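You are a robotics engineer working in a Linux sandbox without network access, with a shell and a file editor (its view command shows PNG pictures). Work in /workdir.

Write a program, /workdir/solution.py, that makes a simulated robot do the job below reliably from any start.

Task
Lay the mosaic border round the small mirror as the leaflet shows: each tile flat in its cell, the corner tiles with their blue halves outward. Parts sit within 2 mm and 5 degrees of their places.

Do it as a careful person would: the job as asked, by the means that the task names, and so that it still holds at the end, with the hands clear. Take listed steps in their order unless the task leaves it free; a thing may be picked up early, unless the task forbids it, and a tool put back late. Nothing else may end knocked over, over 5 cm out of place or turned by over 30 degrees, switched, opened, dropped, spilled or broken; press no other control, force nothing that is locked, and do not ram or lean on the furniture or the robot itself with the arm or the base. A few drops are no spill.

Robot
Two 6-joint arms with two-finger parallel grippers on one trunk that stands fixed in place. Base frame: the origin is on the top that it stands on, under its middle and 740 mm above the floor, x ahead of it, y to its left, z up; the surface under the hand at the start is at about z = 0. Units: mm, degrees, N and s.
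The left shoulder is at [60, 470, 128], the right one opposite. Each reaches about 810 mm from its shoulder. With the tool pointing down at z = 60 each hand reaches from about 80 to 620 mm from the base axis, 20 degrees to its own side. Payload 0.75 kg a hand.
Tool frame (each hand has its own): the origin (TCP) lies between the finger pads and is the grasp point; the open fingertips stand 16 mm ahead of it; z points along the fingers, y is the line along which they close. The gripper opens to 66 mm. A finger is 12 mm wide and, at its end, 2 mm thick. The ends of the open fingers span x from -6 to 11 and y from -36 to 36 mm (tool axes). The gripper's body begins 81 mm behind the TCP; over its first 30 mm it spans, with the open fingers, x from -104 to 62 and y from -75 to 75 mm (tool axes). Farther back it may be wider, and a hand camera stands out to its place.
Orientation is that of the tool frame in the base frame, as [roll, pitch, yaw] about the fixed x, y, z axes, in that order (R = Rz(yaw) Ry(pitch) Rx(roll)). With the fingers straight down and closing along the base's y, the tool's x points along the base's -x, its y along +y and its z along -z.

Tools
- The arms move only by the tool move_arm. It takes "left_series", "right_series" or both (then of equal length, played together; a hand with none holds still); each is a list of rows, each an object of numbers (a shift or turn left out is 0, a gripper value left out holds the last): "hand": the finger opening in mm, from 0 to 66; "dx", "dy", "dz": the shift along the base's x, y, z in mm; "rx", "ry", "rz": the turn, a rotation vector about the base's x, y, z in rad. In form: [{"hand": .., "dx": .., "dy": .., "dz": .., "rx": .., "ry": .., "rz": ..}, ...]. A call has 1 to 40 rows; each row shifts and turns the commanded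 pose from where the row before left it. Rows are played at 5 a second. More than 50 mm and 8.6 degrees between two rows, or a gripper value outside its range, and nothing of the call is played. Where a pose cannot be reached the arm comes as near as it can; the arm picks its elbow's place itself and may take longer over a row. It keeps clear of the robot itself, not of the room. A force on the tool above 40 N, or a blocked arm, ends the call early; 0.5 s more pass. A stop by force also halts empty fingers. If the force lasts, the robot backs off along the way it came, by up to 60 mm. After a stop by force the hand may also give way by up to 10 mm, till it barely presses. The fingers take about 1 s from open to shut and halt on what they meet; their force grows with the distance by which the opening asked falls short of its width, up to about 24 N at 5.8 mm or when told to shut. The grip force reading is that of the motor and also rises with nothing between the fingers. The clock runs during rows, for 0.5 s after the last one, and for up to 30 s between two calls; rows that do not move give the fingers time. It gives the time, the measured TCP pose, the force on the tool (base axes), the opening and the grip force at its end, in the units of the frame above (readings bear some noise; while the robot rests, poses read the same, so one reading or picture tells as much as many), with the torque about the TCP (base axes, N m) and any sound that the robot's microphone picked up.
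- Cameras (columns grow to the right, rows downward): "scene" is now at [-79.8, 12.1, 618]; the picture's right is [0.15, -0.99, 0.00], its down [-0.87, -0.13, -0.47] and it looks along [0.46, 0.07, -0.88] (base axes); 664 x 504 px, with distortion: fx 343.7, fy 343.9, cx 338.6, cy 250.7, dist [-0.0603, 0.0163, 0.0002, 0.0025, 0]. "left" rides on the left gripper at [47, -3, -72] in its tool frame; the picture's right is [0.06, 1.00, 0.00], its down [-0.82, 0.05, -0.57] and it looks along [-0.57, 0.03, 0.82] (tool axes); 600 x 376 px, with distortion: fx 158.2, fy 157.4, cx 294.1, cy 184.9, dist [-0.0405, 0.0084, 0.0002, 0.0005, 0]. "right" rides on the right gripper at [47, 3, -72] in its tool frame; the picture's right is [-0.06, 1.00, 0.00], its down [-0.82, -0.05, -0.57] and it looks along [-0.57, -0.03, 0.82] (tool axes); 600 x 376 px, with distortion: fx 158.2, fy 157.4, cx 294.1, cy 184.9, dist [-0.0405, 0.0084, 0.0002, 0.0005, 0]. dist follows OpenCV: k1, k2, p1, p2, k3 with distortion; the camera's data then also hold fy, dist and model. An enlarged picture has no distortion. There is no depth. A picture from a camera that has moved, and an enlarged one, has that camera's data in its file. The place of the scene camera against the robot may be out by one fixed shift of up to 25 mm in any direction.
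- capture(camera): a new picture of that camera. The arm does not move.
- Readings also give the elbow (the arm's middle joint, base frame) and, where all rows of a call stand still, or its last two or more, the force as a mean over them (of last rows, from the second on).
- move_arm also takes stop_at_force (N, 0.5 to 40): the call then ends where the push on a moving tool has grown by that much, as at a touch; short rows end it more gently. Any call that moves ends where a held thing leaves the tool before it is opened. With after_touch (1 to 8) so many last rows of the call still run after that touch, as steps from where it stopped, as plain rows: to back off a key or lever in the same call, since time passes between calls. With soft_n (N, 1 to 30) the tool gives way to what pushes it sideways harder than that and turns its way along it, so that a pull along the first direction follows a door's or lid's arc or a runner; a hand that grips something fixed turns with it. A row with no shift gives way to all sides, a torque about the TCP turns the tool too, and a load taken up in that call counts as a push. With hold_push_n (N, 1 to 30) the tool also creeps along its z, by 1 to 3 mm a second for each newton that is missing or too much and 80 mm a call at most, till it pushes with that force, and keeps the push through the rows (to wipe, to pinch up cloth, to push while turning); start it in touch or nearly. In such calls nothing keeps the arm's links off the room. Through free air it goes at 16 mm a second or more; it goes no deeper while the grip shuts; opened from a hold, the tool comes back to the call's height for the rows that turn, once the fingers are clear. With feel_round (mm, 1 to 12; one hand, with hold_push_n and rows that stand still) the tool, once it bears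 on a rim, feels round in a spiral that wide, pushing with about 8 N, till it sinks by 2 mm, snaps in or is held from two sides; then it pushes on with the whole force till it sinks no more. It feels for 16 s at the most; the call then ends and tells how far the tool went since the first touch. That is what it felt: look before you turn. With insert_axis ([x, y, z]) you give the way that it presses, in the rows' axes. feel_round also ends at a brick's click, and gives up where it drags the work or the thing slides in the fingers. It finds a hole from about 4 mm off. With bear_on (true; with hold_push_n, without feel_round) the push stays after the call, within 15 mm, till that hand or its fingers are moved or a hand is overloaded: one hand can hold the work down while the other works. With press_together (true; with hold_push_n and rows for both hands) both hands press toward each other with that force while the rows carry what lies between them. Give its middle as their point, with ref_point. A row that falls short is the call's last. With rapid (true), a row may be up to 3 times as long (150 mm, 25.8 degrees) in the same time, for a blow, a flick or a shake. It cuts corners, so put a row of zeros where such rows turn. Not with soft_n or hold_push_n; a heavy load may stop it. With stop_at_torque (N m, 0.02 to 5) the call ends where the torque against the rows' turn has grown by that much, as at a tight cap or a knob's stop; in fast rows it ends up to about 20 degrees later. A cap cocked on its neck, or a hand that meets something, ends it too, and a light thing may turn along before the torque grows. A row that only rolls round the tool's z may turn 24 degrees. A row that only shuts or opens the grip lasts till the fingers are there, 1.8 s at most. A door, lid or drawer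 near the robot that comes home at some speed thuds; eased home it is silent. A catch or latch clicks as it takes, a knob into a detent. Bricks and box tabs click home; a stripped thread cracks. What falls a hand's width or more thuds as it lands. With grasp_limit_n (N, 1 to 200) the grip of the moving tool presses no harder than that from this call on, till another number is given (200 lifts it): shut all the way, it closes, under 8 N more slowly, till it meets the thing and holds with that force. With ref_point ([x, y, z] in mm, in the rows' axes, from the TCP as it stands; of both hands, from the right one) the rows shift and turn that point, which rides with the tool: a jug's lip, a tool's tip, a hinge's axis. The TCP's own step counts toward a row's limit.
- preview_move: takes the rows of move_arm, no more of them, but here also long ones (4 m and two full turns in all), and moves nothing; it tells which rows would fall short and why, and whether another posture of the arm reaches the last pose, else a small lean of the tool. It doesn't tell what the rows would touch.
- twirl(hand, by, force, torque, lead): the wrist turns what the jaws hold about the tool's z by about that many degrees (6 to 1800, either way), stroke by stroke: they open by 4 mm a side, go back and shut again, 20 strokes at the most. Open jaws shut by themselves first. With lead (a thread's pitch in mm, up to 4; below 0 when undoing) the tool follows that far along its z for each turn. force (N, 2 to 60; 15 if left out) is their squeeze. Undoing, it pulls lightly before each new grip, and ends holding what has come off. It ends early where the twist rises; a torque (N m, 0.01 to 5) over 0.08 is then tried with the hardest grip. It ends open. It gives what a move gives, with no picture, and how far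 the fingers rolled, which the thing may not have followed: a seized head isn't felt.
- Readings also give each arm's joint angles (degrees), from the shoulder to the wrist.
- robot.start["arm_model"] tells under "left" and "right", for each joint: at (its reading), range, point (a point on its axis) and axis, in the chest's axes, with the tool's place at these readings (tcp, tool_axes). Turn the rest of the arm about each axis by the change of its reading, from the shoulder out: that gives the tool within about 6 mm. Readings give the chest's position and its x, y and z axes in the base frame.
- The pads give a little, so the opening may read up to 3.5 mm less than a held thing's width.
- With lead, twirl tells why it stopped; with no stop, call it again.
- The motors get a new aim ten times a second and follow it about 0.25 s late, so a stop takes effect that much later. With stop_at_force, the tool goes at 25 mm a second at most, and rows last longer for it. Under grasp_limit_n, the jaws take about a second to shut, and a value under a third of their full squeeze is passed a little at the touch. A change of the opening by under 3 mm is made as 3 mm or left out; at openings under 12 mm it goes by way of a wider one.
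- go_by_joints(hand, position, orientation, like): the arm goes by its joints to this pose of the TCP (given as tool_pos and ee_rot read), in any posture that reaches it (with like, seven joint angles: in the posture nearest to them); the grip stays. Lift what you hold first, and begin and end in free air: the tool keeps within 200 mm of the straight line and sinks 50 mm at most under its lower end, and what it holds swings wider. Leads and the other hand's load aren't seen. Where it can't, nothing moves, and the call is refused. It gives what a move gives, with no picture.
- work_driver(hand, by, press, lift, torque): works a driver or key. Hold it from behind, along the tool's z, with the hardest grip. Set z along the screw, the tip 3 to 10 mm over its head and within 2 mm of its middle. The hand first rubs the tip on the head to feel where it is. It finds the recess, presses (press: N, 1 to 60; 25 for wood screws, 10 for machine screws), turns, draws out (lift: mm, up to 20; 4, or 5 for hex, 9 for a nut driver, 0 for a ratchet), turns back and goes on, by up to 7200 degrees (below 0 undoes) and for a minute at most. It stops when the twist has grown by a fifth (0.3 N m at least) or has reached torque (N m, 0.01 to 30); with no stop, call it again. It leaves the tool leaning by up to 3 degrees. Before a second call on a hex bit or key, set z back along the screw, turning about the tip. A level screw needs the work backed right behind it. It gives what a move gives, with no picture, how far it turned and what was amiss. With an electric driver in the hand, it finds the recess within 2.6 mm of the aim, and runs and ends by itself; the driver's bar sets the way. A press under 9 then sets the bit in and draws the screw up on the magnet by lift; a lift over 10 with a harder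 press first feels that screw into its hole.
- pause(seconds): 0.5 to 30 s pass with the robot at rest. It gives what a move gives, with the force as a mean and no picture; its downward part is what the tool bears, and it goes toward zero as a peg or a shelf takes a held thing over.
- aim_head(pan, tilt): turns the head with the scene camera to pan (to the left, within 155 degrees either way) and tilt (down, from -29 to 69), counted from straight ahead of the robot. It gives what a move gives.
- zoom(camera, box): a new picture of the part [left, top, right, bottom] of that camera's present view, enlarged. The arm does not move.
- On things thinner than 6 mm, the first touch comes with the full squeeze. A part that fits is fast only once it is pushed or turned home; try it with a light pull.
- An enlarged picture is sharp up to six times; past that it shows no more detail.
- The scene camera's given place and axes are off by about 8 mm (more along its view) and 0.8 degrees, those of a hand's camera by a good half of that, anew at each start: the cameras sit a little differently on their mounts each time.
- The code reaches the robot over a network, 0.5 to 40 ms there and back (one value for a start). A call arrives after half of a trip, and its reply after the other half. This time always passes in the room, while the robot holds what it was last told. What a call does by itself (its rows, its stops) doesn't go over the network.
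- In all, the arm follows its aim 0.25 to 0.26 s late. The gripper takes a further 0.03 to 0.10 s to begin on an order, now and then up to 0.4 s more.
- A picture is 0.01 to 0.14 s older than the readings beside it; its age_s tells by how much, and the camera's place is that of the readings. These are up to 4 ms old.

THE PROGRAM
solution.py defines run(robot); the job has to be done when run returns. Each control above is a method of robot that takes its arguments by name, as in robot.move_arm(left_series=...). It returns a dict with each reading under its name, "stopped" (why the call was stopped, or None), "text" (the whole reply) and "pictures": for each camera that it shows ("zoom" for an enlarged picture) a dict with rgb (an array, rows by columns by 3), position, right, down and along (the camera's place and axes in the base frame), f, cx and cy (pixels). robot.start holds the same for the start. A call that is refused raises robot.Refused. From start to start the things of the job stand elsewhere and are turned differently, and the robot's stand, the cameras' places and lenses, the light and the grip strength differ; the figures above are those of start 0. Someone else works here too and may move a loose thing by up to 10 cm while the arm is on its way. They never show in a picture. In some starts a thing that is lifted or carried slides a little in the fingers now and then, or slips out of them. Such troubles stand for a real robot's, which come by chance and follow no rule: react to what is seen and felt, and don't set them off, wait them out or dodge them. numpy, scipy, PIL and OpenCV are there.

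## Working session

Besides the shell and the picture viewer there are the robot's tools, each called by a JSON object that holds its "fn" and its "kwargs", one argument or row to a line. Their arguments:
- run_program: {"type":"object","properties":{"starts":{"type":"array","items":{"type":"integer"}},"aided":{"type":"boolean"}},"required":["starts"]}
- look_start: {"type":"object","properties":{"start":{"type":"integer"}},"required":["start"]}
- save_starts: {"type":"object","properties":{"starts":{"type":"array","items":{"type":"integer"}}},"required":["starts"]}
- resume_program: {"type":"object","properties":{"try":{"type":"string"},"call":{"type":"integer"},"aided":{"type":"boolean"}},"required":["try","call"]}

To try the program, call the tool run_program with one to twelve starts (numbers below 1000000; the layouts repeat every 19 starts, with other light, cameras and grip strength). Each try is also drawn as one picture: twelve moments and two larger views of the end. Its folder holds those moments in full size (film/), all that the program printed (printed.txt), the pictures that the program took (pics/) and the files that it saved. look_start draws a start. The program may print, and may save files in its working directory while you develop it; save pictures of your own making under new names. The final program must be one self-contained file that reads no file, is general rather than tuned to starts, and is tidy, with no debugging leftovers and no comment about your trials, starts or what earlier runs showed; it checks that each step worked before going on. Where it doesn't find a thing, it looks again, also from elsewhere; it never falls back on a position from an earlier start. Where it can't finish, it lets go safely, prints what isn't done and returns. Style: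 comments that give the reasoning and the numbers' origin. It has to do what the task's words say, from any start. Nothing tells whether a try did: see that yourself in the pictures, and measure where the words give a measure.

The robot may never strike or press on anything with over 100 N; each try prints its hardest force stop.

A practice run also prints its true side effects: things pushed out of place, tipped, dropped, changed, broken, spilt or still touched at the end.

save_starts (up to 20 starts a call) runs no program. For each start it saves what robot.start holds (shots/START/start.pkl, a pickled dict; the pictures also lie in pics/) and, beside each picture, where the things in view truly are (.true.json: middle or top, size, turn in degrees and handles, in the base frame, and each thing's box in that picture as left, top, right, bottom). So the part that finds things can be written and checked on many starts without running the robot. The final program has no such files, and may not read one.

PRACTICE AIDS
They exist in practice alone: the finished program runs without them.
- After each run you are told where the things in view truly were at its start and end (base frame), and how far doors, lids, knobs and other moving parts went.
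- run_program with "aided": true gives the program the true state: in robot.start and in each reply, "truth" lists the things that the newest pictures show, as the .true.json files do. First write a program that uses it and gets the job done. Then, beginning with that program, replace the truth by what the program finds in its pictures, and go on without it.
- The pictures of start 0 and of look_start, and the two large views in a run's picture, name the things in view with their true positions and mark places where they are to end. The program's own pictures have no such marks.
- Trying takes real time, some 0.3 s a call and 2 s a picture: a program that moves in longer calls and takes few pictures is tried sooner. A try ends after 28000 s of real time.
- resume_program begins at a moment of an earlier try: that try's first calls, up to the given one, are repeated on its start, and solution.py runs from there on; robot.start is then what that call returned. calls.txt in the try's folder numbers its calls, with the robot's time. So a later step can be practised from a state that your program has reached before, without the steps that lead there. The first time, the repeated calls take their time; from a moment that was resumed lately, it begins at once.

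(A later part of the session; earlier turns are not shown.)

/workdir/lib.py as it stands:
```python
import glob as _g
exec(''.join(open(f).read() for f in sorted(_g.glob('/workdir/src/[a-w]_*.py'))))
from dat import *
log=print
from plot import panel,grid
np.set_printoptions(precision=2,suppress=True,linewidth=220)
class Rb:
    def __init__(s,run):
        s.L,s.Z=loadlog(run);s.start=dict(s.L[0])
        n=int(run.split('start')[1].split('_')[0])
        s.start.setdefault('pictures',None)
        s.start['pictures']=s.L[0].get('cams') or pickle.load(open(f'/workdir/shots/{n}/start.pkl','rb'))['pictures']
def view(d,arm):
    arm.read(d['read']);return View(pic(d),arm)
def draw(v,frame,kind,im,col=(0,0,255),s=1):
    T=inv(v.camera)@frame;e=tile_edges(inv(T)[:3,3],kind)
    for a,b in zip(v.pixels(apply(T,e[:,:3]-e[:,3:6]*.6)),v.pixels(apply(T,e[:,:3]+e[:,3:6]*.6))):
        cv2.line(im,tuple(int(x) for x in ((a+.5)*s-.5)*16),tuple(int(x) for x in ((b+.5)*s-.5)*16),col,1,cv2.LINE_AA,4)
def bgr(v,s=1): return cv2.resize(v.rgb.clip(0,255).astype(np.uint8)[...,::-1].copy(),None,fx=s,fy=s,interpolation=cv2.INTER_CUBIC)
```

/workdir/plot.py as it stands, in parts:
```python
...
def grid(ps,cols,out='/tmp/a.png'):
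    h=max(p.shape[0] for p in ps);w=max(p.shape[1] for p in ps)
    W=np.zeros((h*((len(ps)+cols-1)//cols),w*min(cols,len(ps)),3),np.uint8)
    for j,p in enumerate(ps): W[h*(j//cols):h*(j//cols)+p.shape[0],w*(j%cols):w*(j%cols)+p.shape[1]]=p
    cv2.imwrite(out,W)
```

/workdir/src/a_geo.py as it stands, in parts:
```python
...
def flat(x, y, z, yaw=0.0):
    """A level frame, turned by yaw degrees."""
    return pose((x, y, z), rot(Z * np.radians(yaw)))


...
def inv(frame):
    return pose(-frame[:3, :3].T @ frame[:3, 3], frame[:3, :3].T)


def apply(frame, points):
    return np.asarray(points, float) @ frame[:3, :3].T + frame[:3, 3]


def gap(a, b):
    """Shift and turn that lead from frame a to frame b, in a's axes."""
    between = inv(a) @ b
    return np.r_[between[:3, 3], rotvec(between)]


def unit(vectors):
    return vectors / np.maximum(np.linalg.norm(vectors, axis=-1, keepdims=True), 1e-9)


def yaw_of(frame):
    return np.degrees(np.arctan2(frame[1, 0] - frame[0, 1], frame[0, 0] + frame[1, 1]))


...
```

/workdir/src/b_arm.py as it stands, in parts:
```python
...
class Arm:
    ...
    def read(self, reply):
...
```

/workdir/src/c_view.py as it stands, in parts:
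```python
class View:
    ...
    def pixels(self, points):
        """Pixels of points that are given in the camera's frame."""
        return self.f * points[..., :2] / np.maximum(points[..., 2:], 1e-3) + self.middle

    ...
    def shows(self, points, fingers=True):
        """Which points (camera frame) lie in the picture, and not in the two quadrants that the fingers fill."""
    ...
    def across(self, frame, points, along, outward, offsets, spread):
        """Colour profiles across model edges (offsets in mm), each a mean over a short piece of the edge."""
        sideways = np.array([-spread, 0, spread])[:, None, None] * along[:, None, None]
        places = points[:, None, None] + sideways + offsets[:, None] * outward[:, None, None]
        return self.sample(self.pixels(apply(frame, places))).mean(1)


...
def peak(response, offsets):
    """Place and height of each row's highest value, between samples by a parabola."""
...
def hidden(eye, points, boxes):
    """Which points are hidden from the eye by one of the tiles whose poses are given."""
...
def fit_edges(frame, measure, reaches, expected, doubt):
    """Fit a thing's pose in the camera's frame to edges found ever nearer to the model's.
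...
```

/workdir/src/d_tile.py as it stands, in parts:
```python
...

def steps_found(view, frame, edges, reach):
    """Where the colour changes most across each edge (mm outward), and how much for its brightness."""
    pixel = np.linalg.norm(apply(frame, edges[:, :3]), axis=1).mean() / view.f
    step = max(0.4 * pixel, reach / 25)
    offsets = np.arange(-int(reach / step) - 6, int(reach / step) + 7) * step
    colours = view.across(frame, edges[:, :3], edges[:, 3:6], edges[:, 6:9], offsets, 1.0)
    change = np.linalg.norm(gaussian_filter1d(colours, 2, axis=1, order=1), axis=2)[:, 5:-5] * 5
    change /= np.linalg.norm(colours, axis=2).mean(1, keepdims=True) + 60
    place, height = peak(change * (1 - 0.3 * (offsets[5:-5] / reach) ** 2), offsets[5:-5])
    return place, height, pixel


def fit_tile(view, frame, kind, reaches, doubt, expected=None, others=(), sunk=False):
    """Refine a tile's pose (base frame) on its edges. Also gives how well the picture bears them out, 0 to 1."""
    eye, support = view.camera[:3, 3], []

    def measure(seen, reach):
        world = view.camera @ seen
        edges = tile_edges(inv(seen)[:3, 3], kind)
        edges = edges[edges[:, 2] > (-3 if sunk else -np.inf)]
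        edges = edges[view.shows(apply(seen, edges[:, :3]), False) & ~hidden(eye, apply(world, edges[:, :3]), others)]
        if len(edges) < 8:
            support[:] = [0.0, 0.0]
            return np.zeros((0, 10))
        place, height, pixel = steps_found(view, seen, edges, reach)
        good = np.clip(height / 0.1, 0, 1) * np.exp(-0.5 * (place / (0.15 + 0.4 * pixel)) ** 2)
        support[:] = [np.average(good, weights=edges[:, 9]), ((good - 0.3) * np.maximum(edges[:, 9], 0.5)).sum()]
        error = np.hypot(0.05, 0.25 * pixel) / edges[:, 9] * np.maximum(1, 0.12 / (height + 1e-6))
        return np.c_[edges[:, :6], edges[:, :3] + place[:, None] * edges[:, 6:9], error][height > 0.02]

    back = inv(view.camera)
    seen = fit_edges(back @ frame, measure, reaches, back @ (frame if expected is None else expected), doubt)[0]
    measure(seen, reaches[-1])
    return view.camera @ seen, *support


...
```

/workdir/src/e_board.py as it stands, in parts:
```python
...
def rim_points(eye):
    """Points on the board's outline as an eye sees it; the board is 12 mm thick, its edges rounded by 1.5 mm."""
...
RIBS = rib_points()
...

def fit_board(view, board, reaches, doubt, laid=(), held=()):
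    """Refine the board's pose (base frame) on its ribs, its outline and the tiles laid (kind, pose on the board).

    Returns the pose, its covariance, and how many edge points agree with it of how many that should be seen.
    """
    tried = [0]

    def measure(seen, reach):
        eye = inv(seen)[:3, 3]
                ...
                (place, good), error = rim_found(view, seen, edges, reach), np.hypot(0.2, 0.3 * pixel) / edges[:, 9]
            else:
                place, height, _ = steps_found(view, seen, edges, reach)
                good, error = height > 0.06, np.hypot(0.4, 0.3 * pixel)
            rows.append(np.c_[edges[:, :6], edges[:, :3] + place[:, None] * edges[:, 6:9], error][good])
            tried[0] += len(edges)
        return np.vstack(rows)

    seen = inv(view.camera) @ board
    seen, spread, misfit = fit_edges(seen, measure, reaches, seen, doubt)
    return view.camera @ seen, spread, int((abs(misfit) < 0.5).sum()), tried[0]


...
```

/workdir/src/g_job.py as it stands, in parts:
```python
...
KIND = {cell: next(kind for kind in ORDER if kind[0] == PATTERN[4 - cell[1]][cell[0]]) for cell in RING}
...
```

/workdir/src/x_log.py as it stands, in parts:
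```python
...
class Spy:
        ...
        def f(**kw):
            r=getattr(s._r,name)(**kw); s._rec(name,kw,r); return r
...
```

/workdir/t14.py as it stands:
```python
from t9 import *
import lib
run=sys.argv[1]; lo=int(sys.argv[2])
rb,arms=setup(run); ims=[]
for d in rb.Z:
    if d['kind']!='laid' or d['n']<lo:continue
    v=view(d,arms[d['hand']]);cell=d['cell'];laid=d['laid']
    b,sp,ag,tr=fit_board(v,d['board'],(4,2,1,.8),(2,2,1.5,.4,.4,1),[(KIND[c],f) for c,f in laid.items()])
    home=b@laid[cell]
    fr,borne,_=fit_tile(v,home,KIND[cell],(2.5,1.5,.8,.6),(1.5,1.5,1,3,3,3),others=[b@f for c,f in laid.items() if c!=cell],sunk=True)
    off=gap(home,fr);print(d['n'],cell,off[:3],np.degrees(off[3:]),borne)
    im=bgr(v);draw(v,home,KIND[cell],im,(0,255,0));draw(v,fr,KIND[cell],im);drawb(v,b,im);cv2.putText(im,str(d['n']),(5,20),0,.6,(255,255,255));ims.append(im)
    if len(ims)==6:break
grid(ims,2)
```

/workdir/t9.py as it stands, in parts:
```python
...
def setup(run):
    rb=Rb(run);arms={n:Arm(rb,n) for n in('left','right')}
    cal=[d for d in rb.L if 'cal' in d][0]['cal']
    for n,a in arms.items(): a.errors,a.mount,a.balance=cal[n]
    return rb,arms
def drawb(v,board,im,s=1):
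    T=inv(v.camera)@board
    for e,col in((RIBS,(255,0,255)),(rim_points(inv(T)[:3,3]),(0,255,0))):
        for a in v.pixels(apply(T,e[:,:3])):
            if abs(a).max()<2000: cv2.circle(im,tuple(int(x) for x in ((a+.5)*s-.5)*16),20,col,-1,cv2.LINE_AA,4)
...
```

View /tmp/a.png

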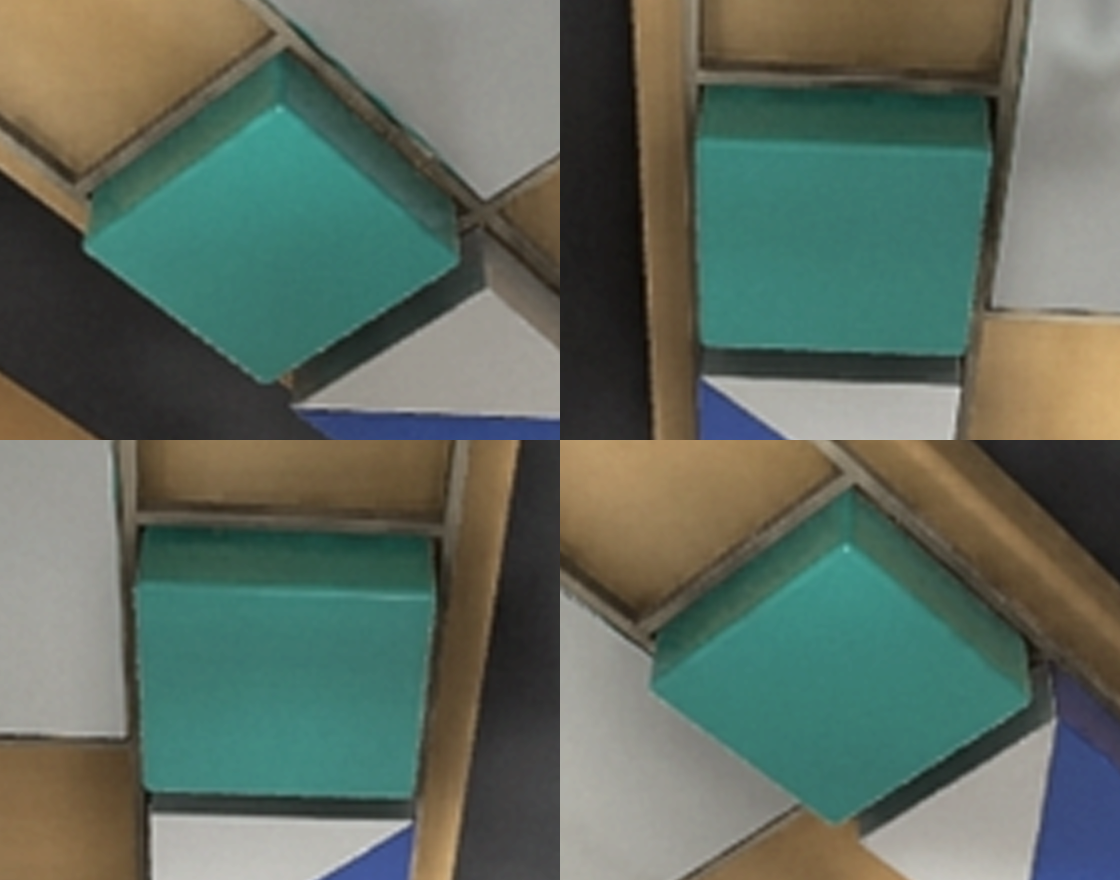

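```bash
cd /workdir; python3 - <<'E'
import re
p='src/d_tile.py'; s=open(p).read()
old=s[s.index("def steps_found"):s.index("def fit_tile")]
new='''def steps_found(view, frame, edges, reach, top):
    """Where the colour changes across each edge (mm outward), and how much for its brightness.

    A neighbour's edge is only 3 mm off and may be the stronger one. So a wide search from a tile's upper face
    (top tells which edges bound it) ends at the first clear change.
    """
    pixel = np.linalg.norm(apply(frame, edges[:, :3]), axis=1).mean() / view.f
    step = max(0.4 * pixel, reach / 25)
    offsets = np.arange(-int(reach / step) - 6, int(reach / step) + 7) * step
    colours = view.across(frame, edges[:, :3], edges[:, 3:6], edges[:, 6:9], offsets, 1.0)
    change = np.linalg.norm(gaussian_filter1d(colours, 2, axis=1, order=1), axis=2)[:, 5:-5] * 5
    change /= np.linalg.norm(colours, axis=2).mean(1, keepdims=True) + 60
    if reach > 1:
        clear = change[:, :-1] > np.maximum(0.12, 0.2 * change.max(1, keepdims=True))
        passed = np.maximum.accumulate(clear & (np.diff(change) < 0), axis=1)
        change[:, 2:] *= ~(passed[:, :-1] & np.reshape(top, (-1, 1)))
    place, height = peak(change * (1 - 0.3 * (offsets[5:-5] / reach) ** 2), offsets[5:-5])
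    return place, height, pixel


'''
s=s.replace(old,new)
s=s.replace("steps_found(view, seen, edges, reach)\n        good","steps_found(view, seen, edges, reach, edges[:, 2] > 4)\n        good")
open(p,'w').write(s)
p='src/e_board.py'; s=open(p).read()
s=s.replace("steps_found(view, seen, edges, reach)","steps_found(view, seen, edges, reach, True)")
open(p,'w').write(s)
E
sed -i 's/if len(ims)==6:break/pass/; s/grid(ims,2)/grid(ims[:6],2)/' t14.py; python3 t14.py 014_start3 0
```

```text
93 (0, 0) [-1.03  0.56  0.55] [ 1.14 -0.44  0.53] 0.9706294065242513
144 (5, 0) [ 0.05 -0.19 -1.17] [ 0.11  0.07 -0.06] 0.9367759329553379
209 (5, 4) [-0.36  0.66 -0.36] [ 0.18 -0.01  0.35] 0.979618395378774
276 (0, 4) [ 0.76  0.69 -0.45] [ 0.32 -0.24 -0.12] 0.9893136000982463
310 (1, 4) [ 0.52 -1.03 -0.11] [ 0.28 -0.38 -0.08] 0.9791532967079665
312 (1, 4) [ 0.31 -0.99  0.16] [ 0.63 -0.37  0.14] 0.9830225304028406
350 (1, 0) [ 0.21 -1.11  0.62] [0.67 0.59 0.43] 0.9775072959095801
352 (1, 0) [-0.16 -0.44  0.15] [1.39 1.03 0.73] 0.9838274209155202
382 (1, 4) [ 0.24 -0.22 -0.44] [ 0.32 -0.32  0.66] 0.960177114062807
384 (1, 4) [-0.1  -0.41  0.1 ] [ 0.69 -0.15  0.54] 0.9742690760635633
417 (4, 0) [ 0.51  0.16 -1.49] [-0.28  0.31  0.46] 0.9607843886029221
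419 (4, 0) [-0.28  1.05 -3.13] [-0.85 -0.66  0.12] 0.9474310974085356
526 (4, 0) [ 0.72  0.45 -0.42] [-0.46 -0.36  1.04] 0.9827368676141688
528 (4, 0) [ 0.13 -0.66  0.6 ] [-0.62 -0.56  0.34] 0.9952290464383242
584 (1, 4) [-0.76 -0.2  -0.02] [-0.33 -0.32  0.79] 0.9638132555267203
586 (1, 4) [-0.89 -0.11  0.34] [-0.27 -0.36  0.77] 0.9799335443197964
623 (1, 0) [-0.83 -0.01  0.76] [ 0.58 -0.8   0.73] 0.974581237549723
625 (1, 0) [-0.26  0.51  0.32] [ 0.95 -1.53  1.36] 0.9573998987401849
655 (1, 4) [-0.72 -0.42  0.09] [-0.42 -0.16 -0.94] 0.9689449474172642
681 (1, 0) [-0.52 -0.52  0.43] [ 0.06 -0.86 -0.47] 0.984127866051861
683 (1, 0) [-0.08 -0.15  0.08] [ 0.54 -1.33  0.06] 0.9691661426001943
712 (1, 0) [-0.61  0.07  0.53] [ 0.64 -1.09  0.78] 0.9872388961345359
714 (1, 0) [-0.31  0.68  0.42] [ 1.06 -1.31  1.24] 0.9698761360335768
749 (1, 0) [-0.3  -0.42  0.17] [ 0.67 -1.19  0.46] 0.9897293932214247
751 (1, 0) [-0.05 -0.06  0.13] [ 1.14 -1.46  0.92] 0.9771746824033039
771 (1, 0) [0.16 0.19 0.29] [ 0.82 -1.12  0.62] 0.9876640591277053
773 (1, 0) [0.45 0.57 0.19] [ 0.85 -1.65  0.72] 0.9645605503777012
795 (1, 0) [-0.89 -0.17  0.66] [ 0.4  -0.85 -0.72] 0.9602840542031402
797 (1, 0) [-0.31  0.34  0.24] [ 0.88 -1.7  -0.05] 0.9683387189324065
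840 (1, 0) [-1.15  0.31  1.15] [ 0.43 -0.63 -0.54] 0.9703203880151787
842 (1, 0) [-0.04  0.78  0.2 ] [ 0.76 -1.73  0.2 ] 0.9604693843318357
867 (1, 0) [-0.64 -0.25  0.52] [ 0.81 -0.94  0.07] 0.9736536242171603
869 (1, 0) [-0.15  0.23  0.21] [ 1.2  -1.72  0.59] 0.9576057517988451
949 (1, 0) [-0.21  0.01  0.24] [ 1.01 -1.01  1.4 ] 0.9799047588468024
951 (1, 0) [0.09 0.44 0.19] [ 1.11 -1.84  1.5 ] 0.9659816792362114
980 (1, 0) [-0.73  0.36  0.78] [ 0.64 -0.89 -0.47] 0.9861360118574939
982 (1, 0) [-0.1   0.9   0.18] [ 0.89 -1.65  0.4 ] 0.953226333253601
1128 (1, 0) [-1.12 -0.09  0.65] [ 1.1  -1.07  0.05] 0.9661417522649233
1130 (1, 0) [-0.58  0.5   0.33] [ 1.21 -1.7   0.54] 0.9434725959345815
1152 (1, 0) [-0.27  0.15  0.34] [ 1.03 -0.94 -0.4 ] 0.9886202147695037
1154 (1, 0) [0.05 0.72 0.21] [ 0.99 -1.61  0.01] 0.9640019797627076
1185 (1, 0) [-0.52 -0.37  0.29] [ 0.74 -1.11 -0.24] 0.9754388161535992
1187 (1, 0) [-0.35  0.16  0.32] [ 1.26 -1.66  0.23] 0.957896880336817
1244 (1, 0) [-0.87  0.33  0.79] [ 1.   -0.82 -0.19] 0.9898792562186025
1246 (1, 0) [-0.11  0.82  0.09] [ 1.15 -1.75  0.24] 0.9609763133528004
1295 (4, 4) [-0.37 -0.22  0.18] [-0.6   0.31 -0.82] 0.9714382142742565
1297 (4, 4) [ 0.89  0.09 -2.9 ] [-0.91  0.61 -1.25] 0.9443738500381618
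1329 (1, 0) [-0.94 -0.09  0.62] [ 0.7  -0.94 -0.21] 0.9722542752007861
1331 (1, 0) [-0.48  0.43  0.34] [ 1.1  -1.68  0.46] 0.941790177598199
1460 (1, 0) [ 1.48 -0.17  1.28] [-0.67  0.77  0.08] 0.9846316795232689
1462 (1, 0) [ 0.46 -0.72  0.21] [-0.88  1.62  0.64] 0.968670025259083
```

```bash
cd /workdir; cat > t16.py <<'E'
from t9 import *
run=sys.argv[1]
rb,arms=setup(run)
D=[(d,view(d,arms[d['hand']])) for d in rb.Z if d['kind']=='laid']
for doubt in [(2,2,1.5,.4,.4,1),(3,3,3,1,1,1),(5,5,5,2,2,2)]:
  R=[]
  for d,v in D:
    cell=d['cell'];laid=d['laid']
    b,sp,ag,tr=fit_board(v,d['board'],(4,2,1,.8),doubt,[(KIND[c],f) for c,f in laid.items() if c!=cell],[d['board']@laid[cell]])
    home=b@laid[cell]
    fr,borne,_=fit_tile(v,home,KIND[cell],(2.5,1.5,.8,.6),(1.5,1.5,1,3,3,3),others=[b@f for c,f in laid.items() if c!=cell],sunk=True)
    off=gap(home,fr); R_=home[:3,:3].T@v.camera[:3,:3]
    # in axes: toward camera
    t=unit(apply(inv(home),v.camera[:3,3])*(1,1,0)); A=np.array([t,np.cross(Z,t),Z])
    R.append(np.r_[A@off[:3],np.degrees(A@off[3:]),np.degrees(np.sqrt(np.diag(sp))[3:5]),ag/tr])
    if doubt[0]==5: print(d['n'],cell,R[-1],np.degrees(gap(d['board'],b)[3:]))
  R=np.array(R);print(doubt,'\n',R.mean(0),R.std(0),np.hypot(R[:,3],R[:,4]).max())
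E
python3 t16.py 014_start3
```

```text
(2, 2, 1.5, 0.4, 0.4, 1) 
 [ 0.44  0.    0.2  -0.8   0.5   0.27  0.28  0.26  0.84] [0.52 0.41 0.69 0.88 0.45 0.6  0.07 0.07 0.06] 2.2120266196081184
(3, 3, 3, 1, 1, 1) 
 [ 0.51 -0.01  0.2  -0.7   0.46  0.21  0.43  0.36  0.83] [0.63 0.4  0.85 1.16 0.57 0.8  0.15 0.14 0.06] 4.187317274289524
93 (0, 0) [ 0.96 -0.63  0.41 -1.08  0.55  0.55  0.33  0.27  0.9 ] [ 0.33 -0.3   0.2 ]
144 (5, 0) [ 0.1   0.17 -1.21 -0.14 -0.03 -0.05  0.07  0.06  0.97] [-0.54 -0.3   0.08]
209 (5, 4) [-0.15 -0.73 -0.39 -0.07  0.08  0.31  0.09  0.07  0.9 ] [0.66 0.45 0.06]
276 (0, 4) [-1.02  0.05 -0.43 -0.05  0.42 -0.1   0.11  0.09  0.92] [ 0.08 -0.55 -0.15]
310 (1, 4) [ 0.34  1.14 -0.17  0.01  0.4  -0.06  0.14  0.1   0.8 ] [0.02 0.11 0.23]
312 (1, 4) [ 1.02  0.39  0.05 -0.11  0.44  0.09  0.45  0.45  0.88] [ 0.62  0.16 -0.26]
350 (1, 0) [ 1.13  0.22  0.46 -0.94  0.42  0.45  0.46  0.64  0.86] [ 0.35 -0.08  0.15]
352 (1, 0) [ 0.43  0.16  0.13 -2.09  0.22  0.81  0.65  0.38  0.88] [ 0.45 -0.36 -0.29]
382 (1, 4) [-0.05  0.37 -0.55 -0.04  0.35  0.67  0.16  0.12  0.83] [-0.01  0.34  0.17]
384 (1, 4) [ 0.46 -0.1   0.08  0.    0.5   0.52  0.44  0.44  0.88] [ 0.32  0.27 -0.04]
417 (4, 0) [-0.17  0.05 -1.61  1.67  0.06 -0.23  0.17  0.12  0.7 ] [ 1.56 -1.3   0.97]
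419 (4, 0) [-0.78 -0.42 -3.25  1.82 -1.83 -0.03  0.44  0.36  0.92] [ 1.43 -2.25  0.35]
526 (4, 0) [-0.83  0.17 -0.32  0.33  0.28  1.01  0.63  0.22  0.85] [-0.55  0.1  -0.29]
528 (4, 0) [ 0.46  0.42  0.38  0.39 -0.25  0.44  0.84  1.19  0.73] [-0.44 -0.21  0.33]
584 (1, 4) [ 0.35  0.73 -0.06 -0.03  0.44  0.78  0.15  0.12  0.82] [-0.36 -0.21  0.15]
586 (1, 4) [ 0.93  0.18  0.22 -0.08  0.06  0.71  0.45  0.4   0.88] [ 0.56  0.3  -0.2 ]
623 (1, 0) [ 0.78  0.02  0.79 -0.73  1.02  0.69  0.48  0.54  0.88] [ 0.31 -0.29  0.05]
625 (1, 0) [ 0.53 -0.23  0.29 -2.06  0.45  1.47  0.66  0.37  0.76] [ 0.22 -0.37 -0.22]
655 (1, 4) [ 0.2   0.84  0.04  0.29  0.38 -1.    0.15  0.12  0.84] [-0.22  0.53  0.36]
681 (1, 0) [ 0.71  0.65  0.81 -0.4   0.91 -0.52  0.47  0.54  0.88] [ 0.39 -0.09  0.13]
683 (1, 0) [-0.02  0.11  0.17 -1.89  0.46  0.16  0.66  0.39  0.75] [ 0.77 -0.39 -0.22]
712 (1, 0) [ 0.63 -0.05  0.59 -0.78  1.13  0.77  0.47  0.53  0.88] [0.31 0.02 0.21]
714 (1, 0) [ 0.69 -0.31  0.39 -1.84  0.18  1.3   0.65  0.35  0.78] [ 0.15 -0.12 -0.3 ]
749 (1, 0) [ 0.69  0.5   0.83 -0.28  1.    0.45  0.48  0.54  0.86] [-0.77  0.24  0.12]
751 (1, 0) [ 0.02  0.05  0.22 -1.9   0.31  0.94  0.68  0.42  0.81] [ 0.09 -0.06 -0.26]
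771 (1, 0) [ 0.24 -0.15  0.95 -0.43  0.91  0.68  0.48  0.55  0.83] [-0.38  0.5   0.09]
773 (1, 0) [ 0.08 -0.78  0.27 -1.94  0.66  0.79  0.65  0.35  0.82] [ 0.13 -0.19 -0.31]
795 (1, 0) [ 1.12  0.19  1.02 -0.18  0.66 -0.71  0.48  0.55  0.88] [-0.43  0.19  0.17]
797 (1, 0) [ 0.46 -0.06  0.2  -1.99  0.58  0.    0.66  0.37  0.78] [ 0.18 -0.2  -0.39]
840 (1, 0) [ 1.53 -0.34  1.74  0.03  0.31 -0.46  0.47  0.56  0.84] [-0.41  0.48  0.06]
842 (1, 0) [ 0.59 -0.6   0.13 -1.91  0.67  0.33  0.67  0.37  0.78] [ 0.05 -0.18 -0.4 ]
867 (1, 0) [ 0.75  0.31  0.79 -0.86  1.01  0.03  0.47  0.52  0.88] [-0.07 -0.07  0.15]
869 (1, 0) [ 0.28 -0.1   0.25 -2.26  0.47  0.66  0.66  0.39  0.75] [ 0.18 -0.21 -0.37]
949 (1, 0) [ 0.37  0.04  0.65 -0.75  1.17  1.38  0.45  0.53  0.88] [-0.38 -0.14  0.15]
951 (1, 0) [ 0.26 -0.41  0.25 -2.08  0.69  1.55  0.69  0.42  0.82] [-0.16 -0.14 -0.32]
980 (1, 0) [ 0.75 -0.4   0.84 -0.49  0.88 -0.44  0.47  0.52  0.88] [-0.02  0.15  0.11]
982 (1, 0) [ 0.68 -0.61  0.11 -1.87  0.58  0.46  0.66  0.37  0.76] [-0.05 -0.11 -0.4 ]
1128 (1, 0) [ 1.34  0.06  0.97 -0.66  0.88  0.04  0.47  0.55  0.85] [-0.76  0.16  0.02]
1130 (1, 0) [ 0.74  0.04  0.19 -2.05  0.4   0.58  0.66  0.37  0.83] [-0.11 -0.11 -0.4 ]
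1152 (1, 0) [ 0.44 -0.16  0.68 -0.65  0.89 -0.37  0.47  0.53  0.88] [-0.51  0.15 -0.01]
1154 (1, 0) [ 0.47 -0.59  0.2  -1.78  0.59  0.07  0.66  0.37  0.84] [-0.26 -0.07 -0.33]
1185 (1, 0) [ 0.77  0.43  0.69 -0.62  1.   -0.25  0.47  0.53  0.88] [-0.38  0.12  0.06]
1187 (1, 0) [ 0.38  0.09  0.3  -2.1   0.31  0.29  0.66  0.37  0.78] [ 0.07  0.02 -0.39]
1244 (1, 0) [ 0.94 -0.42  0.93 -0.46  0.8  -0.16  0.47  0.53  0.88] [-0.63  0.04  0.13]
1246 (1, 0) [ 0.65 -0.54  0.05 -1.96  0.66  0.34  0.68  0.41  0.77] [-0.4  -0.27 -0.38]
1295 (4, 4) [ 2.82 -0.25  0.79  3.02  0.26 -3.66  0.49  0.3   0.78] [-4.37 -0.3  -0.32]
1297 (4, 4) [-0.29  0.07 -2.18  0.31 -1.48 -1.14  0.48  0.66  0.79] [-0.91 -1.67 -0.31]
1329 (1, 0) [ 0.94  0.09  0.68 -0.66  1.05 -0.23  0.47  0.54  0.88] [-0.13 -0.21  0.14]
1331 (1, 0) [ 0.64  0.01  0.28 -2.14  0.41  0.53  0.68  0.42  0.72] [ 0.11 -0.29 -0.31]
1460 (1, 0) [ 1.61 -0.22  1.47 -0.38  0.64  0.11  0.47  0.57  0.84] [-0.35  0.13  0.14]
1462 (1, 0) [ 0.78 -0.22  0.08 -2.1   0.49  0.7   0.65  0.35  0.81] [ 0.27 -0.39 -0.36]
(5, 5, 5, 2, 2, 2) 
 [ 0.52 -0.02  0.2  -0.72  0.46  0.22  0.49  0.41  0.83] [0.62 0.4  0.82 1.12 0.53 0.8  0.18 0.19 0.06] 3.0304786120195644
```

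```bash
cd /workdir; python3 - <<'E'
p='src/e_board.py'; s=open(p).read()
s=s.replace("def fit_board(view, board, reaches, doubt, laid=(), held=()):","def fit_board(view, board, reaches, doubt, laid=(), held=(), expected=None):")
s=s.replace("""    seen = inv(view.camera) @ board
    seen, spread, misfit = fit_edges(seen, measure, reaches, seen, doubt)""","""    back = inv(view.camera)
    seen, spread, misfit = fit_edges(back @ board, measure, reaches, back @ (board if expected is None else expected), doubt)""")
open(p,'w').write(s)
E
cat > t16.py <<'E'
from t9 import *
run=sys.argv[1]
rb,arms=setup(run)
D=[(d,view(d,arms[d['hand']])) for d in rb.Z if d['kind']=='laid']
ref=[d for d in rb.Z if d['kind']=='survey' and d['board'] is not None][-1]['board']
for doubt in [(3,3,1,.2,.2,1),(3,3,1,.4,.4,1)]:
  R=[]
  for d,v in D:
    cell=d['cell'];laid=d['laid']
    l=inv(ref)@d['board']; ex=ref@flat(*l[:2,3],0,yaw_of(l))
    b,sp,ag,tr=fit_board(v,d['board'],(4,2,1,.8),doubt,[(KIND[c],f) for c,f in laid.items() if c!=cell],[d['board']@laid[cell]],ex)
    home=b@laid[cell]
    fr,borne,_=fit_tile(v,home,KIND[cell],(2.5,1.5,.8,.6),(1.5,1.5,1,3,3,3),others=[b@f for c,f in laid.items() if c!=cell],sunk=True)
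    off=gap(home,fr); R_=home[:3,:3].T@v.camera[:3,:3]
    t=unit(apply(inv(home),v.camera[:3,3])*(1,1,0)); A=np.array([t,np.cross(Z,t),Z])
    R.append(np.r_[A@off[:3],np.degrees(A@off[3:]),np.degrees(np.sqrt(np.diag(sp))[3:5]),ag/tr])
    if doubt[3]==.4 and d['n']<760 or d['n']>1290: print(d['n'],cell,R[-1],gap(ex,b)[2].round(1),np.degrees(gap(ex,b)[3:]), 'tile vs ref',np.degrees(A@gap(ex@laid[cell],fr)[3:])[:2])
  R=np.array(R);print(doubt,'\n',R.mean(0),R.std(0),np.hypot(R[:,3],R[:,4]).max())
E
python3 t16.py 014_start3
```

```text
1295 (4, 4) [ 0.32 -0.18 -0.11 -0.06 -0.24 -0.87  0.16  0.16  0.74] -0.2 [0.13 0.07 0.14] tile vs ref [-0.2 -0.2]
1297 (4, 4) [-0.12  0.34 -0.29  0.46  0.35 -1.39  0.18  0.18  0.87] -0.9 [-0.01  0.03 -0.06] tile vs ref [0.47 0.32]
1329 (1, 0) [ 1.33  0.06  1.08 -0.06  0.35 -0.11  0.18  0.18  0.84] -0.8 [ 0.11 -0.08  0.02] tile vs ref [0.05 0.27]
1331 (1, 0) [ 0.67  0.1   0.18 -1.01  0.33  0.24  0.19  0.18  0.75] -0.2 [ 0.04 -0.16  0.01] tile vs ref [-0.87  0.25]
1460 (1, 0) [ 1.7  -0.26  1.46 -0.14  0.32  0.17  0.18  0.19  0.84] -1.1 [ 0.09 -0.07  0.09] tile vs ref [-0.05  0.25]
1462 (1, 0) [ 0.8  -0.1  -0.07 -0.98  0.44  0.44  0.19  0.17  0.77] 0.1 [ 0.04 -0.15 -0.07] tile vs ref [-0.85  0.36]
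(3, 3, 1, 0.2, 0.2, 1) 
 [ 0.57  0.03  0.29 -0.26  0.3   0.23  0.17  0.16  0.82] [0.64 0.4  0.76 0.45 0.23 0.56 0.03 0.03 0.06] 1.124661394538515
93 (0, 0) [ 1.06 -0.68  0.38 -0.66  0.15  0.6   0.23  0.19  0.9 ] 0.6 [ 0.22 -0.35  0.15] tile vs ref [-0.44 -0.19]
144 (5, 0) [ 0.1   0.17 -1.2  -0.14 -0.03 -0.05  0.07  0.06  0.97] 0.1 [-0.12 -0.07  0.08] tile vs ref [-0.11  0.1 ]
209 (5, 4) [-0.15 -0.73 -0.39 -0.07  0.07  0.31  0.09  0.07  0.9 ] 0.5 [-0.02  0.14  0.06] tile vs ref [-0.14 -0.04]
276 (0, 4) [-1.02  0.04 -0.43 -0.04  0.41 -0.11  0.1   0.08  0.92] 0.1 [ 0.02 -0.24 -0.14] tile vs ref [0.15 0.25]
310 (1, 4) [ 0.33  1.14 -0.19  0.01  0.38 -0.06  0.13  0.1   0.8 ] 0.7 [-0.24 -0.15  0.23] tile vs ref [-0.06  0.1 ]
312 (1, 4) [1.01 0.37 0.04 0.08 0.45 0.1  0.29 0.3  0.88] -0.5 [ 0.08 -0.   -0.26] tile vs ref [0.16 0.45]
350 (1, 0) [ 1.16  0.17  0.59 -0.33  0.43  0.46  0.28  0.29  0.9 ] 0.4 [ 0.35 -0.43  0.15] tile vs ref [ 0.01 -0.  ]
352 (1, 0) [ 0.42  0.27  0.01 -1.01  0.29  0.55  0.32  0.27  0.84] 0.3 [ 0.14 -0.38 -0.  ] tile vs ref [-0.64  0.11]
382 (1, 4) [-0.06  0.39 -0.6   0.03  0.32  0.64  0.15  0.11  0.83] 1.0 [-0.17 -0.12  0.2 ] tile vs ref [-0.02  0.12]
384 (1, 4) [ 0.44 -0.1   0.08  0.08  0.54  0.53  0.28  0.3   0.88] -0.4 [ 0.02  0.02 -0.05] tile vs ref [0.1  0.56]
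417 (4, 0) [-0.51  0.27 -1.57 -0.03 -0.49  0.47  0.15  0.13  0.68] 1.0 [ 0.07 -0.31  0.23] tile vs ref [-0.3  -0.33]
419 (4, 0) [-1.07 -0.35 -3.06  0.67 -0.63  0.17  0.28  0.27  0.94] 1.4 [ 0.47 -1.21  0.13] tile vs ref [0.16 0.57]
526 (4, 0) [-0.84  0.17 -0.35  0.36  0.25  1.01  0.32  0.19  0.84] -0.7 [ 0.09  0.06 -0.29] tile vs ref [0.26 0.26]
528 (4, 0) [ 0.14  0.49 -0.05  0.57 -0.29  0.35  0.36  0.36  0.73] -0.4 [ 0.05 -0.01  0.42] tile vs ref [ 0.58 -0.24]
584 (1, 4) [ 0.37  0.71 -0.07 -0.02  0.42  0.79  0.13  0.11  0.84] 0.8 [-0.32 -0.08  0.14] tile vs ref [-0.19  0.14]
586 (1, 4) [0.9  0.16 0.23 0.05 0.17 0.72 0.29 0.28 0.88] -0.3 [ 0.07  0.1  -0.22] tile vs ref [0.12 0.27]
623 (1, 0) [ 1.1   0.01  1.13 -0.24  0.46  0.79  0.29  0.31  0.88] -0.4 [ 0.36 -0.26 -0.04] tile vs ref [0.12 0.2 ]
625 (1, 0) [ 0.55 -0.15  0.27 -1.13  0.52  1.24  0.32  0.27  0.81] 0.0 [ 0.14 -0.4   0.04] tile vs ref [-0.74  0.33]
655 (1, 4) [ 0.26  0.77  0.1   0.26  0.38 -0.97  0.14  0.12  0.86] 0.7 [-0.34 -0.02  0.32] tile vs ref [0.04 0.12]
681 (1, 0) [ 0.92  0.63  1.03 -0.07  0.51 -0.44  0.29  0.3   0.88] -0.4 [ 0.28 -0.18  0.06] tile vs ref [0.21 0.32]
683 (1, 0) [-0.02  0.19  0.11 -0.92  0.56 -0.06  0.32  0.28  0.75] -0.1 [ 0.18 -0.38  0.04] tile vs ref [-0.52  0.41]
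712 (1, 0) [ 0.98 -0.05  0.98 -0.23  0.57  0.86  0.29  0.3   0.86] -0.3 [ 0.34 -0.2   0.13] tile vs ref [0.11 0.37]
714 (1, 0) [ 0.69 -0.24  0.32 -0.97  0.31  1.12  0.32  0.26  0.75] 0.1 [ 0.13 -0.38 -0.1 ] tile vs ref [-0.62  0.12]
749 (1, 0) [ 0.89  0.5   1.02 -0.04  0.61  0.51  0.29  0.3   0.84] -0.5 [ 0.14 -0.2   0.06] tile vs ref [0.1  0.41]
751 (1, 0) [ 0.03  0.12  0.19 -1.05  0.41  0.74  0.32  0.27  0.75] 0.0 [ 0.14 -0.38 -0.04] tile vs ref [-0.69  0.23]
1295 (4, 4) [ 0.35 -0.14 -0.02  0.1  -0.25 -0.92  0.22  0.23  0.74] -0.4 [0.28 0.17 0.2 ] tile vs ref [-0.21 -0.18]
1297 (4, 4) [-0.27  0.27 -0.75  0.42  0.22 -1.37  0.3   0.36  0.81] -0.4 [-0.06 -0.08 -0.09] tile vs ref [0.49 0.3 ]
1329 (1, 0) [ 1.27  0.08  1.03 -0.22  0.5  -0.13  0.29  0.31  0.84] -0.5 [ 0.28 -0.23  0.04] tile vs ref [0.06 0.26]
1331 (1, 0) [ 0.66  0.07  0.22 -1.25  0.46  0.35  0.32  0.27  0.76] 0.0 [ 0.14 -0.42 -0.1 ] tile vs ref [-0.86  0.26]
1460 (1, 0) [ 1.64 -0.25  1.42 -0.26  0.47  0.14  0.29  0.31  0.84] -0.9 [ 0.21 -0.22  0.11] tile vs ref [-0.05  0.24]
1462 (1, 0) [ 0.8  -0.14 -0.01 -1.19  0.57  0.54  0.32  0.26  0.77] 0.3 [ 0.13 -0.38 -0.18] tile vs ref [-0.84  0.39]
(3, 3, 1, 0.4, 0.4, 1) 
 [ 0.55  0.02  0.28 -0.37  0.37  0.24  0.27  0.25  0.83] [0.61 0.39 0.82 0.54 0.3  0.57 0.07 0.07 0.06] 1.3431765762470602
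```

```bash
cd /workdir; cat > t15.py <<'E'
from t9 import *
run=sys.argv[1]; ns=[int(a) for a in sys.argv[2:]]
rb,arms=setup(run); ims=[]
ref=[d for d in rb.Z if d['kind']=='survey' and d['board'] is not None][-1]['board']
for d in rb.Z:
    if d['n'] not in ns:continue
    v=view(d,arms[d['hand']]);cell=d['cell'];laid=d['laid']
    l=inv(ref)@d['board']; ex=ref@flat(*l[:2,3],0,yaw_of(l))
    b,sp,ag,tr=fit_board(v,d['board'],(4,2,1,.8),(3,3,1,.3,.3,1),[(KIND[c],f) for c,f in laid.items() if c!=cell],[d['board']@laid[cell]],ex)
    home=b@laid[cell]
    im=bgr(v,2);drawb(v,b,im,2);draw(v,home,KIND[cell],im,(0,0,255),2)
    ims.append(np.clip(im*1.3,0,255).astype(np.uint8))
grid(ims,1)
E
python3 t15.py 014_start3 417 419
```

```text
(no output)
```

View /tmp/a.png

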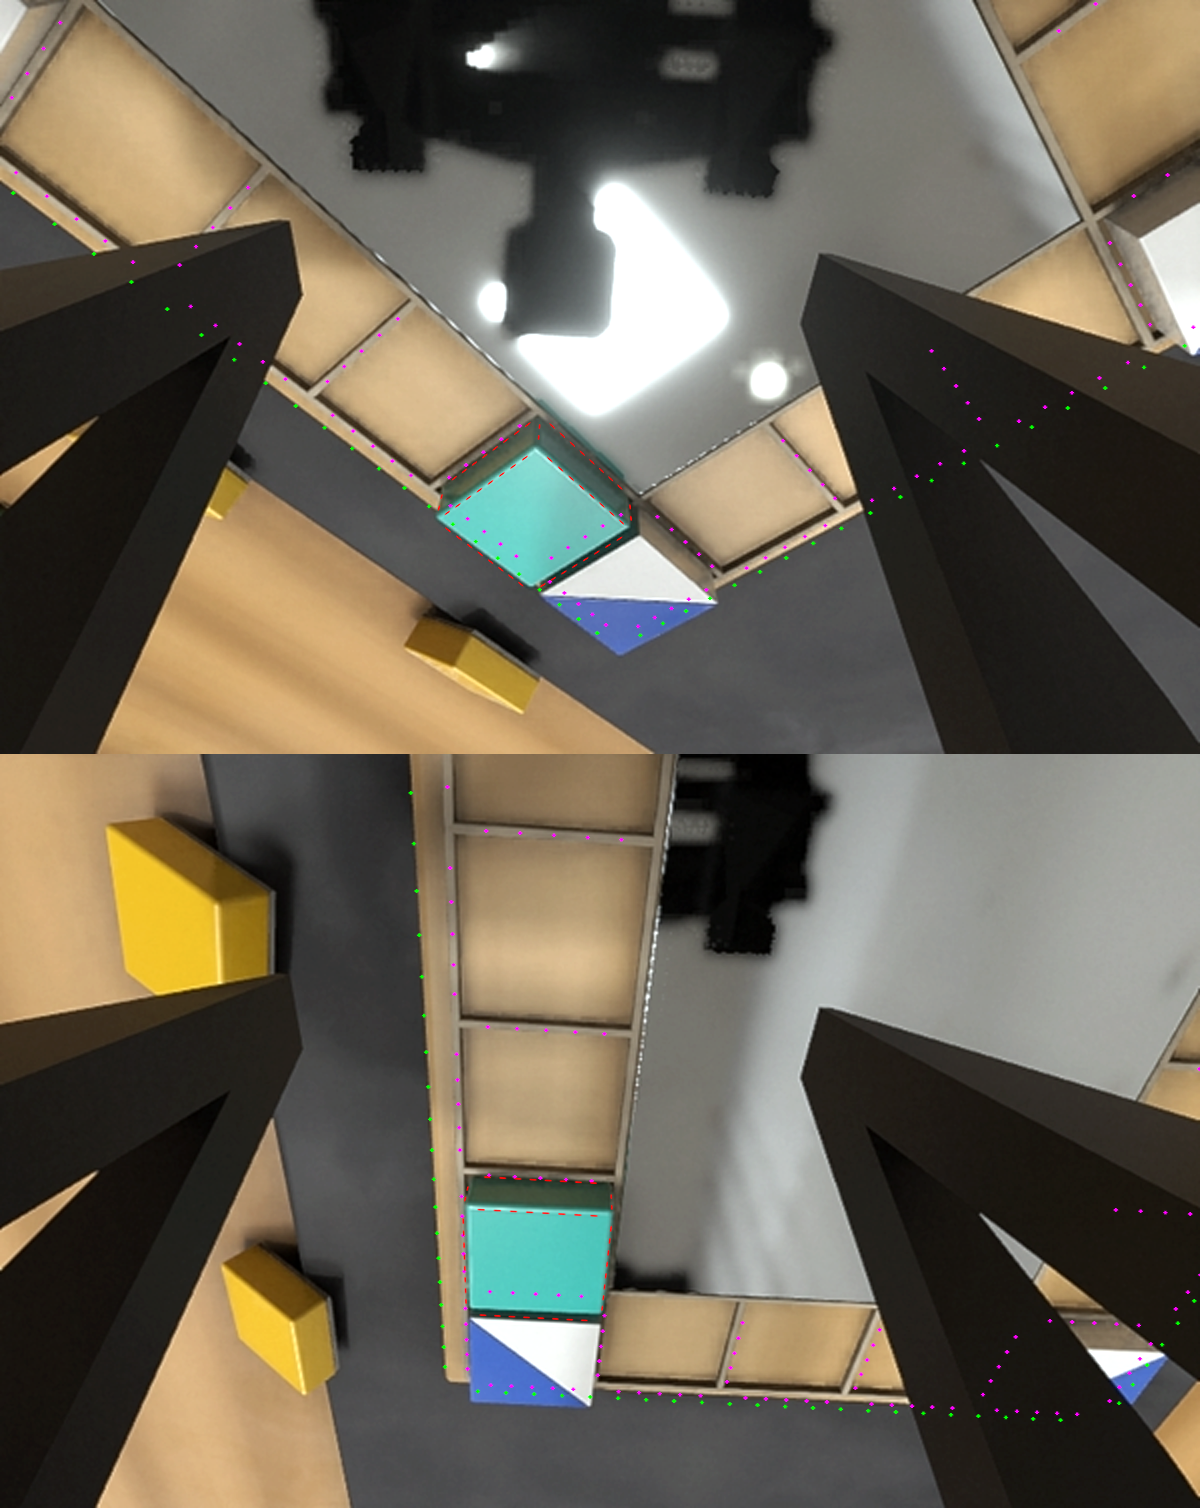

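```bash
cd /workdir; cat > t17.py <<'E'
from t9 import *
run=sys.argv[1]; ns=[int(a) for a in sys.argv[2:]]
rb,arms=setup(run); ims=[]
ref=[d for d in rb.Z if d['kind']=='survey' and d['board'] is not None][-1]['board']
for d in rb.Z:
    if d['n'] not in ns:continue
    v=view(d,arms[d['hand']]);cell=d['cell'];laid=d['laid']
    l=inv(ref)@d['board']; ex=ref@flat(*l[:2,3],0,yaw_of(l))
    b,sp,ag,tr=fit_board(v,d['board'],(4,2,1,.8),(3,3,1,.3,.3,1),[(KIND[c],f) for c,f in laid.items() if c!=cell],[d['board']@laid[cell]],ex)
    im=np.clip(bgr(v,2)*1.3,0,255).astype(np.uint8)
    seen=inv(v.camera)@b;eye=inv(seen)[:3,3]
    for e,f,col in((RIBS,ribs_found,(255,0,255)),(rim_points(eye),rim_found,(0,255,0))):
        e=e[v.shows(apply(seen,e[:,:3]))&~hidden(eye,e[:,:3],list(laid.values()))]
        pl,good=f(v,seen,e,3)
        for a,c,g in zip(v.pixels(apply(seen,e[:,:3])),v.pixels(apply(seen,e[:,:3]+pl[:,None]*e[:,6:9])),good):
            P=lambda a:tuple(int(x) for x in ((a+.5)*2-.5)*16)
            cv2.circle(im,P(a),20,(0,0,255) if not g else col,-1,cv2.LINE_AA,4)
            if g: cv2.circle(im,P(c),50,col,1,cv2.LINE_AA,4)
    ims.append(im)
grid(ims,1)
E
python3 t17.py 014_start3 417 419
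```

```text
(no output)
```

View /tmp/a.png

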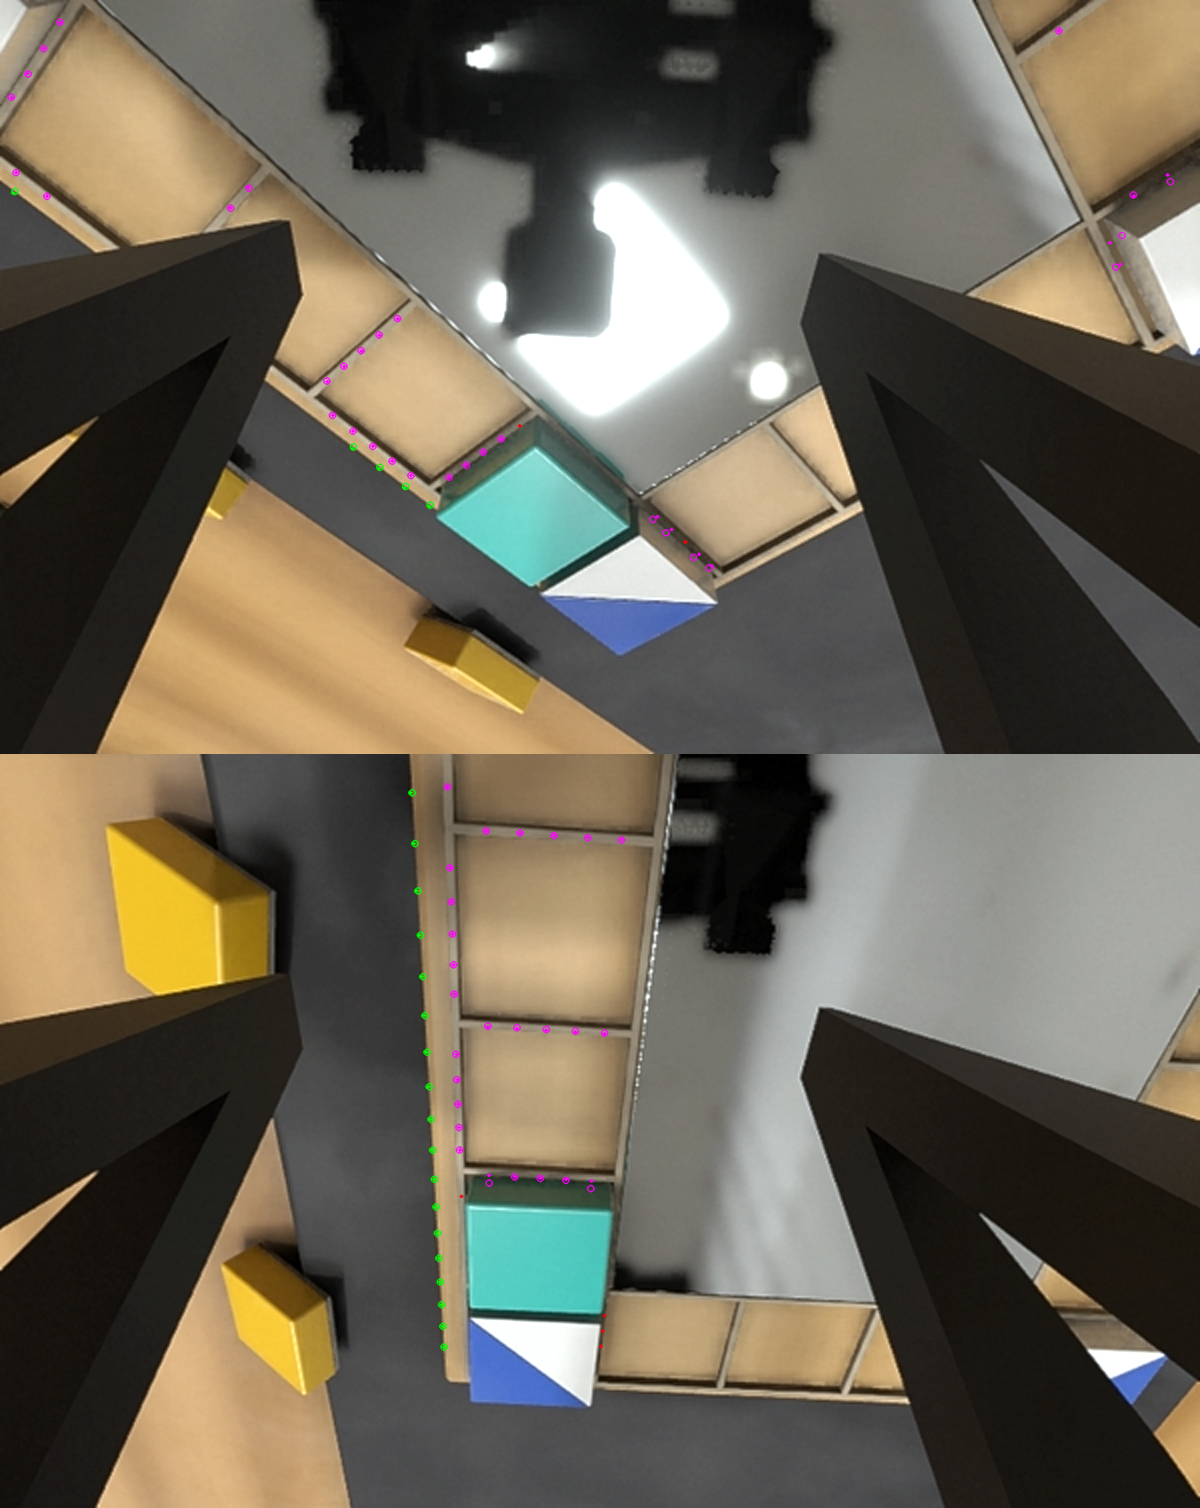

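```bash
cd /workdir; cat > t18.py <<'E'
from t9 import *
ims=[]
for a in sys.argv[1:]:
    run,ns=a.split(':');ns=[int(n) for n in ns.split(',')]
    rb,arms=setup(run)
    for n in ns:
        d=[d for d in rb.Z if d['n']<=n][-1]
        v=view(d,arms[d['hand']]);im=bgr(v)
        if 'frame' in d: draw(v,d['frame'],'teal',im)
        cv2.putText(im,'%s %d %s'%(run,d['n'],d['kind']),(5,20),0,.6,(255,255,255));ims.append(im)
grid(ims,2)
E
python3 t18.py 014_start3:225,246 014_start0:158,162,195,255
```

```text
(no output)
```

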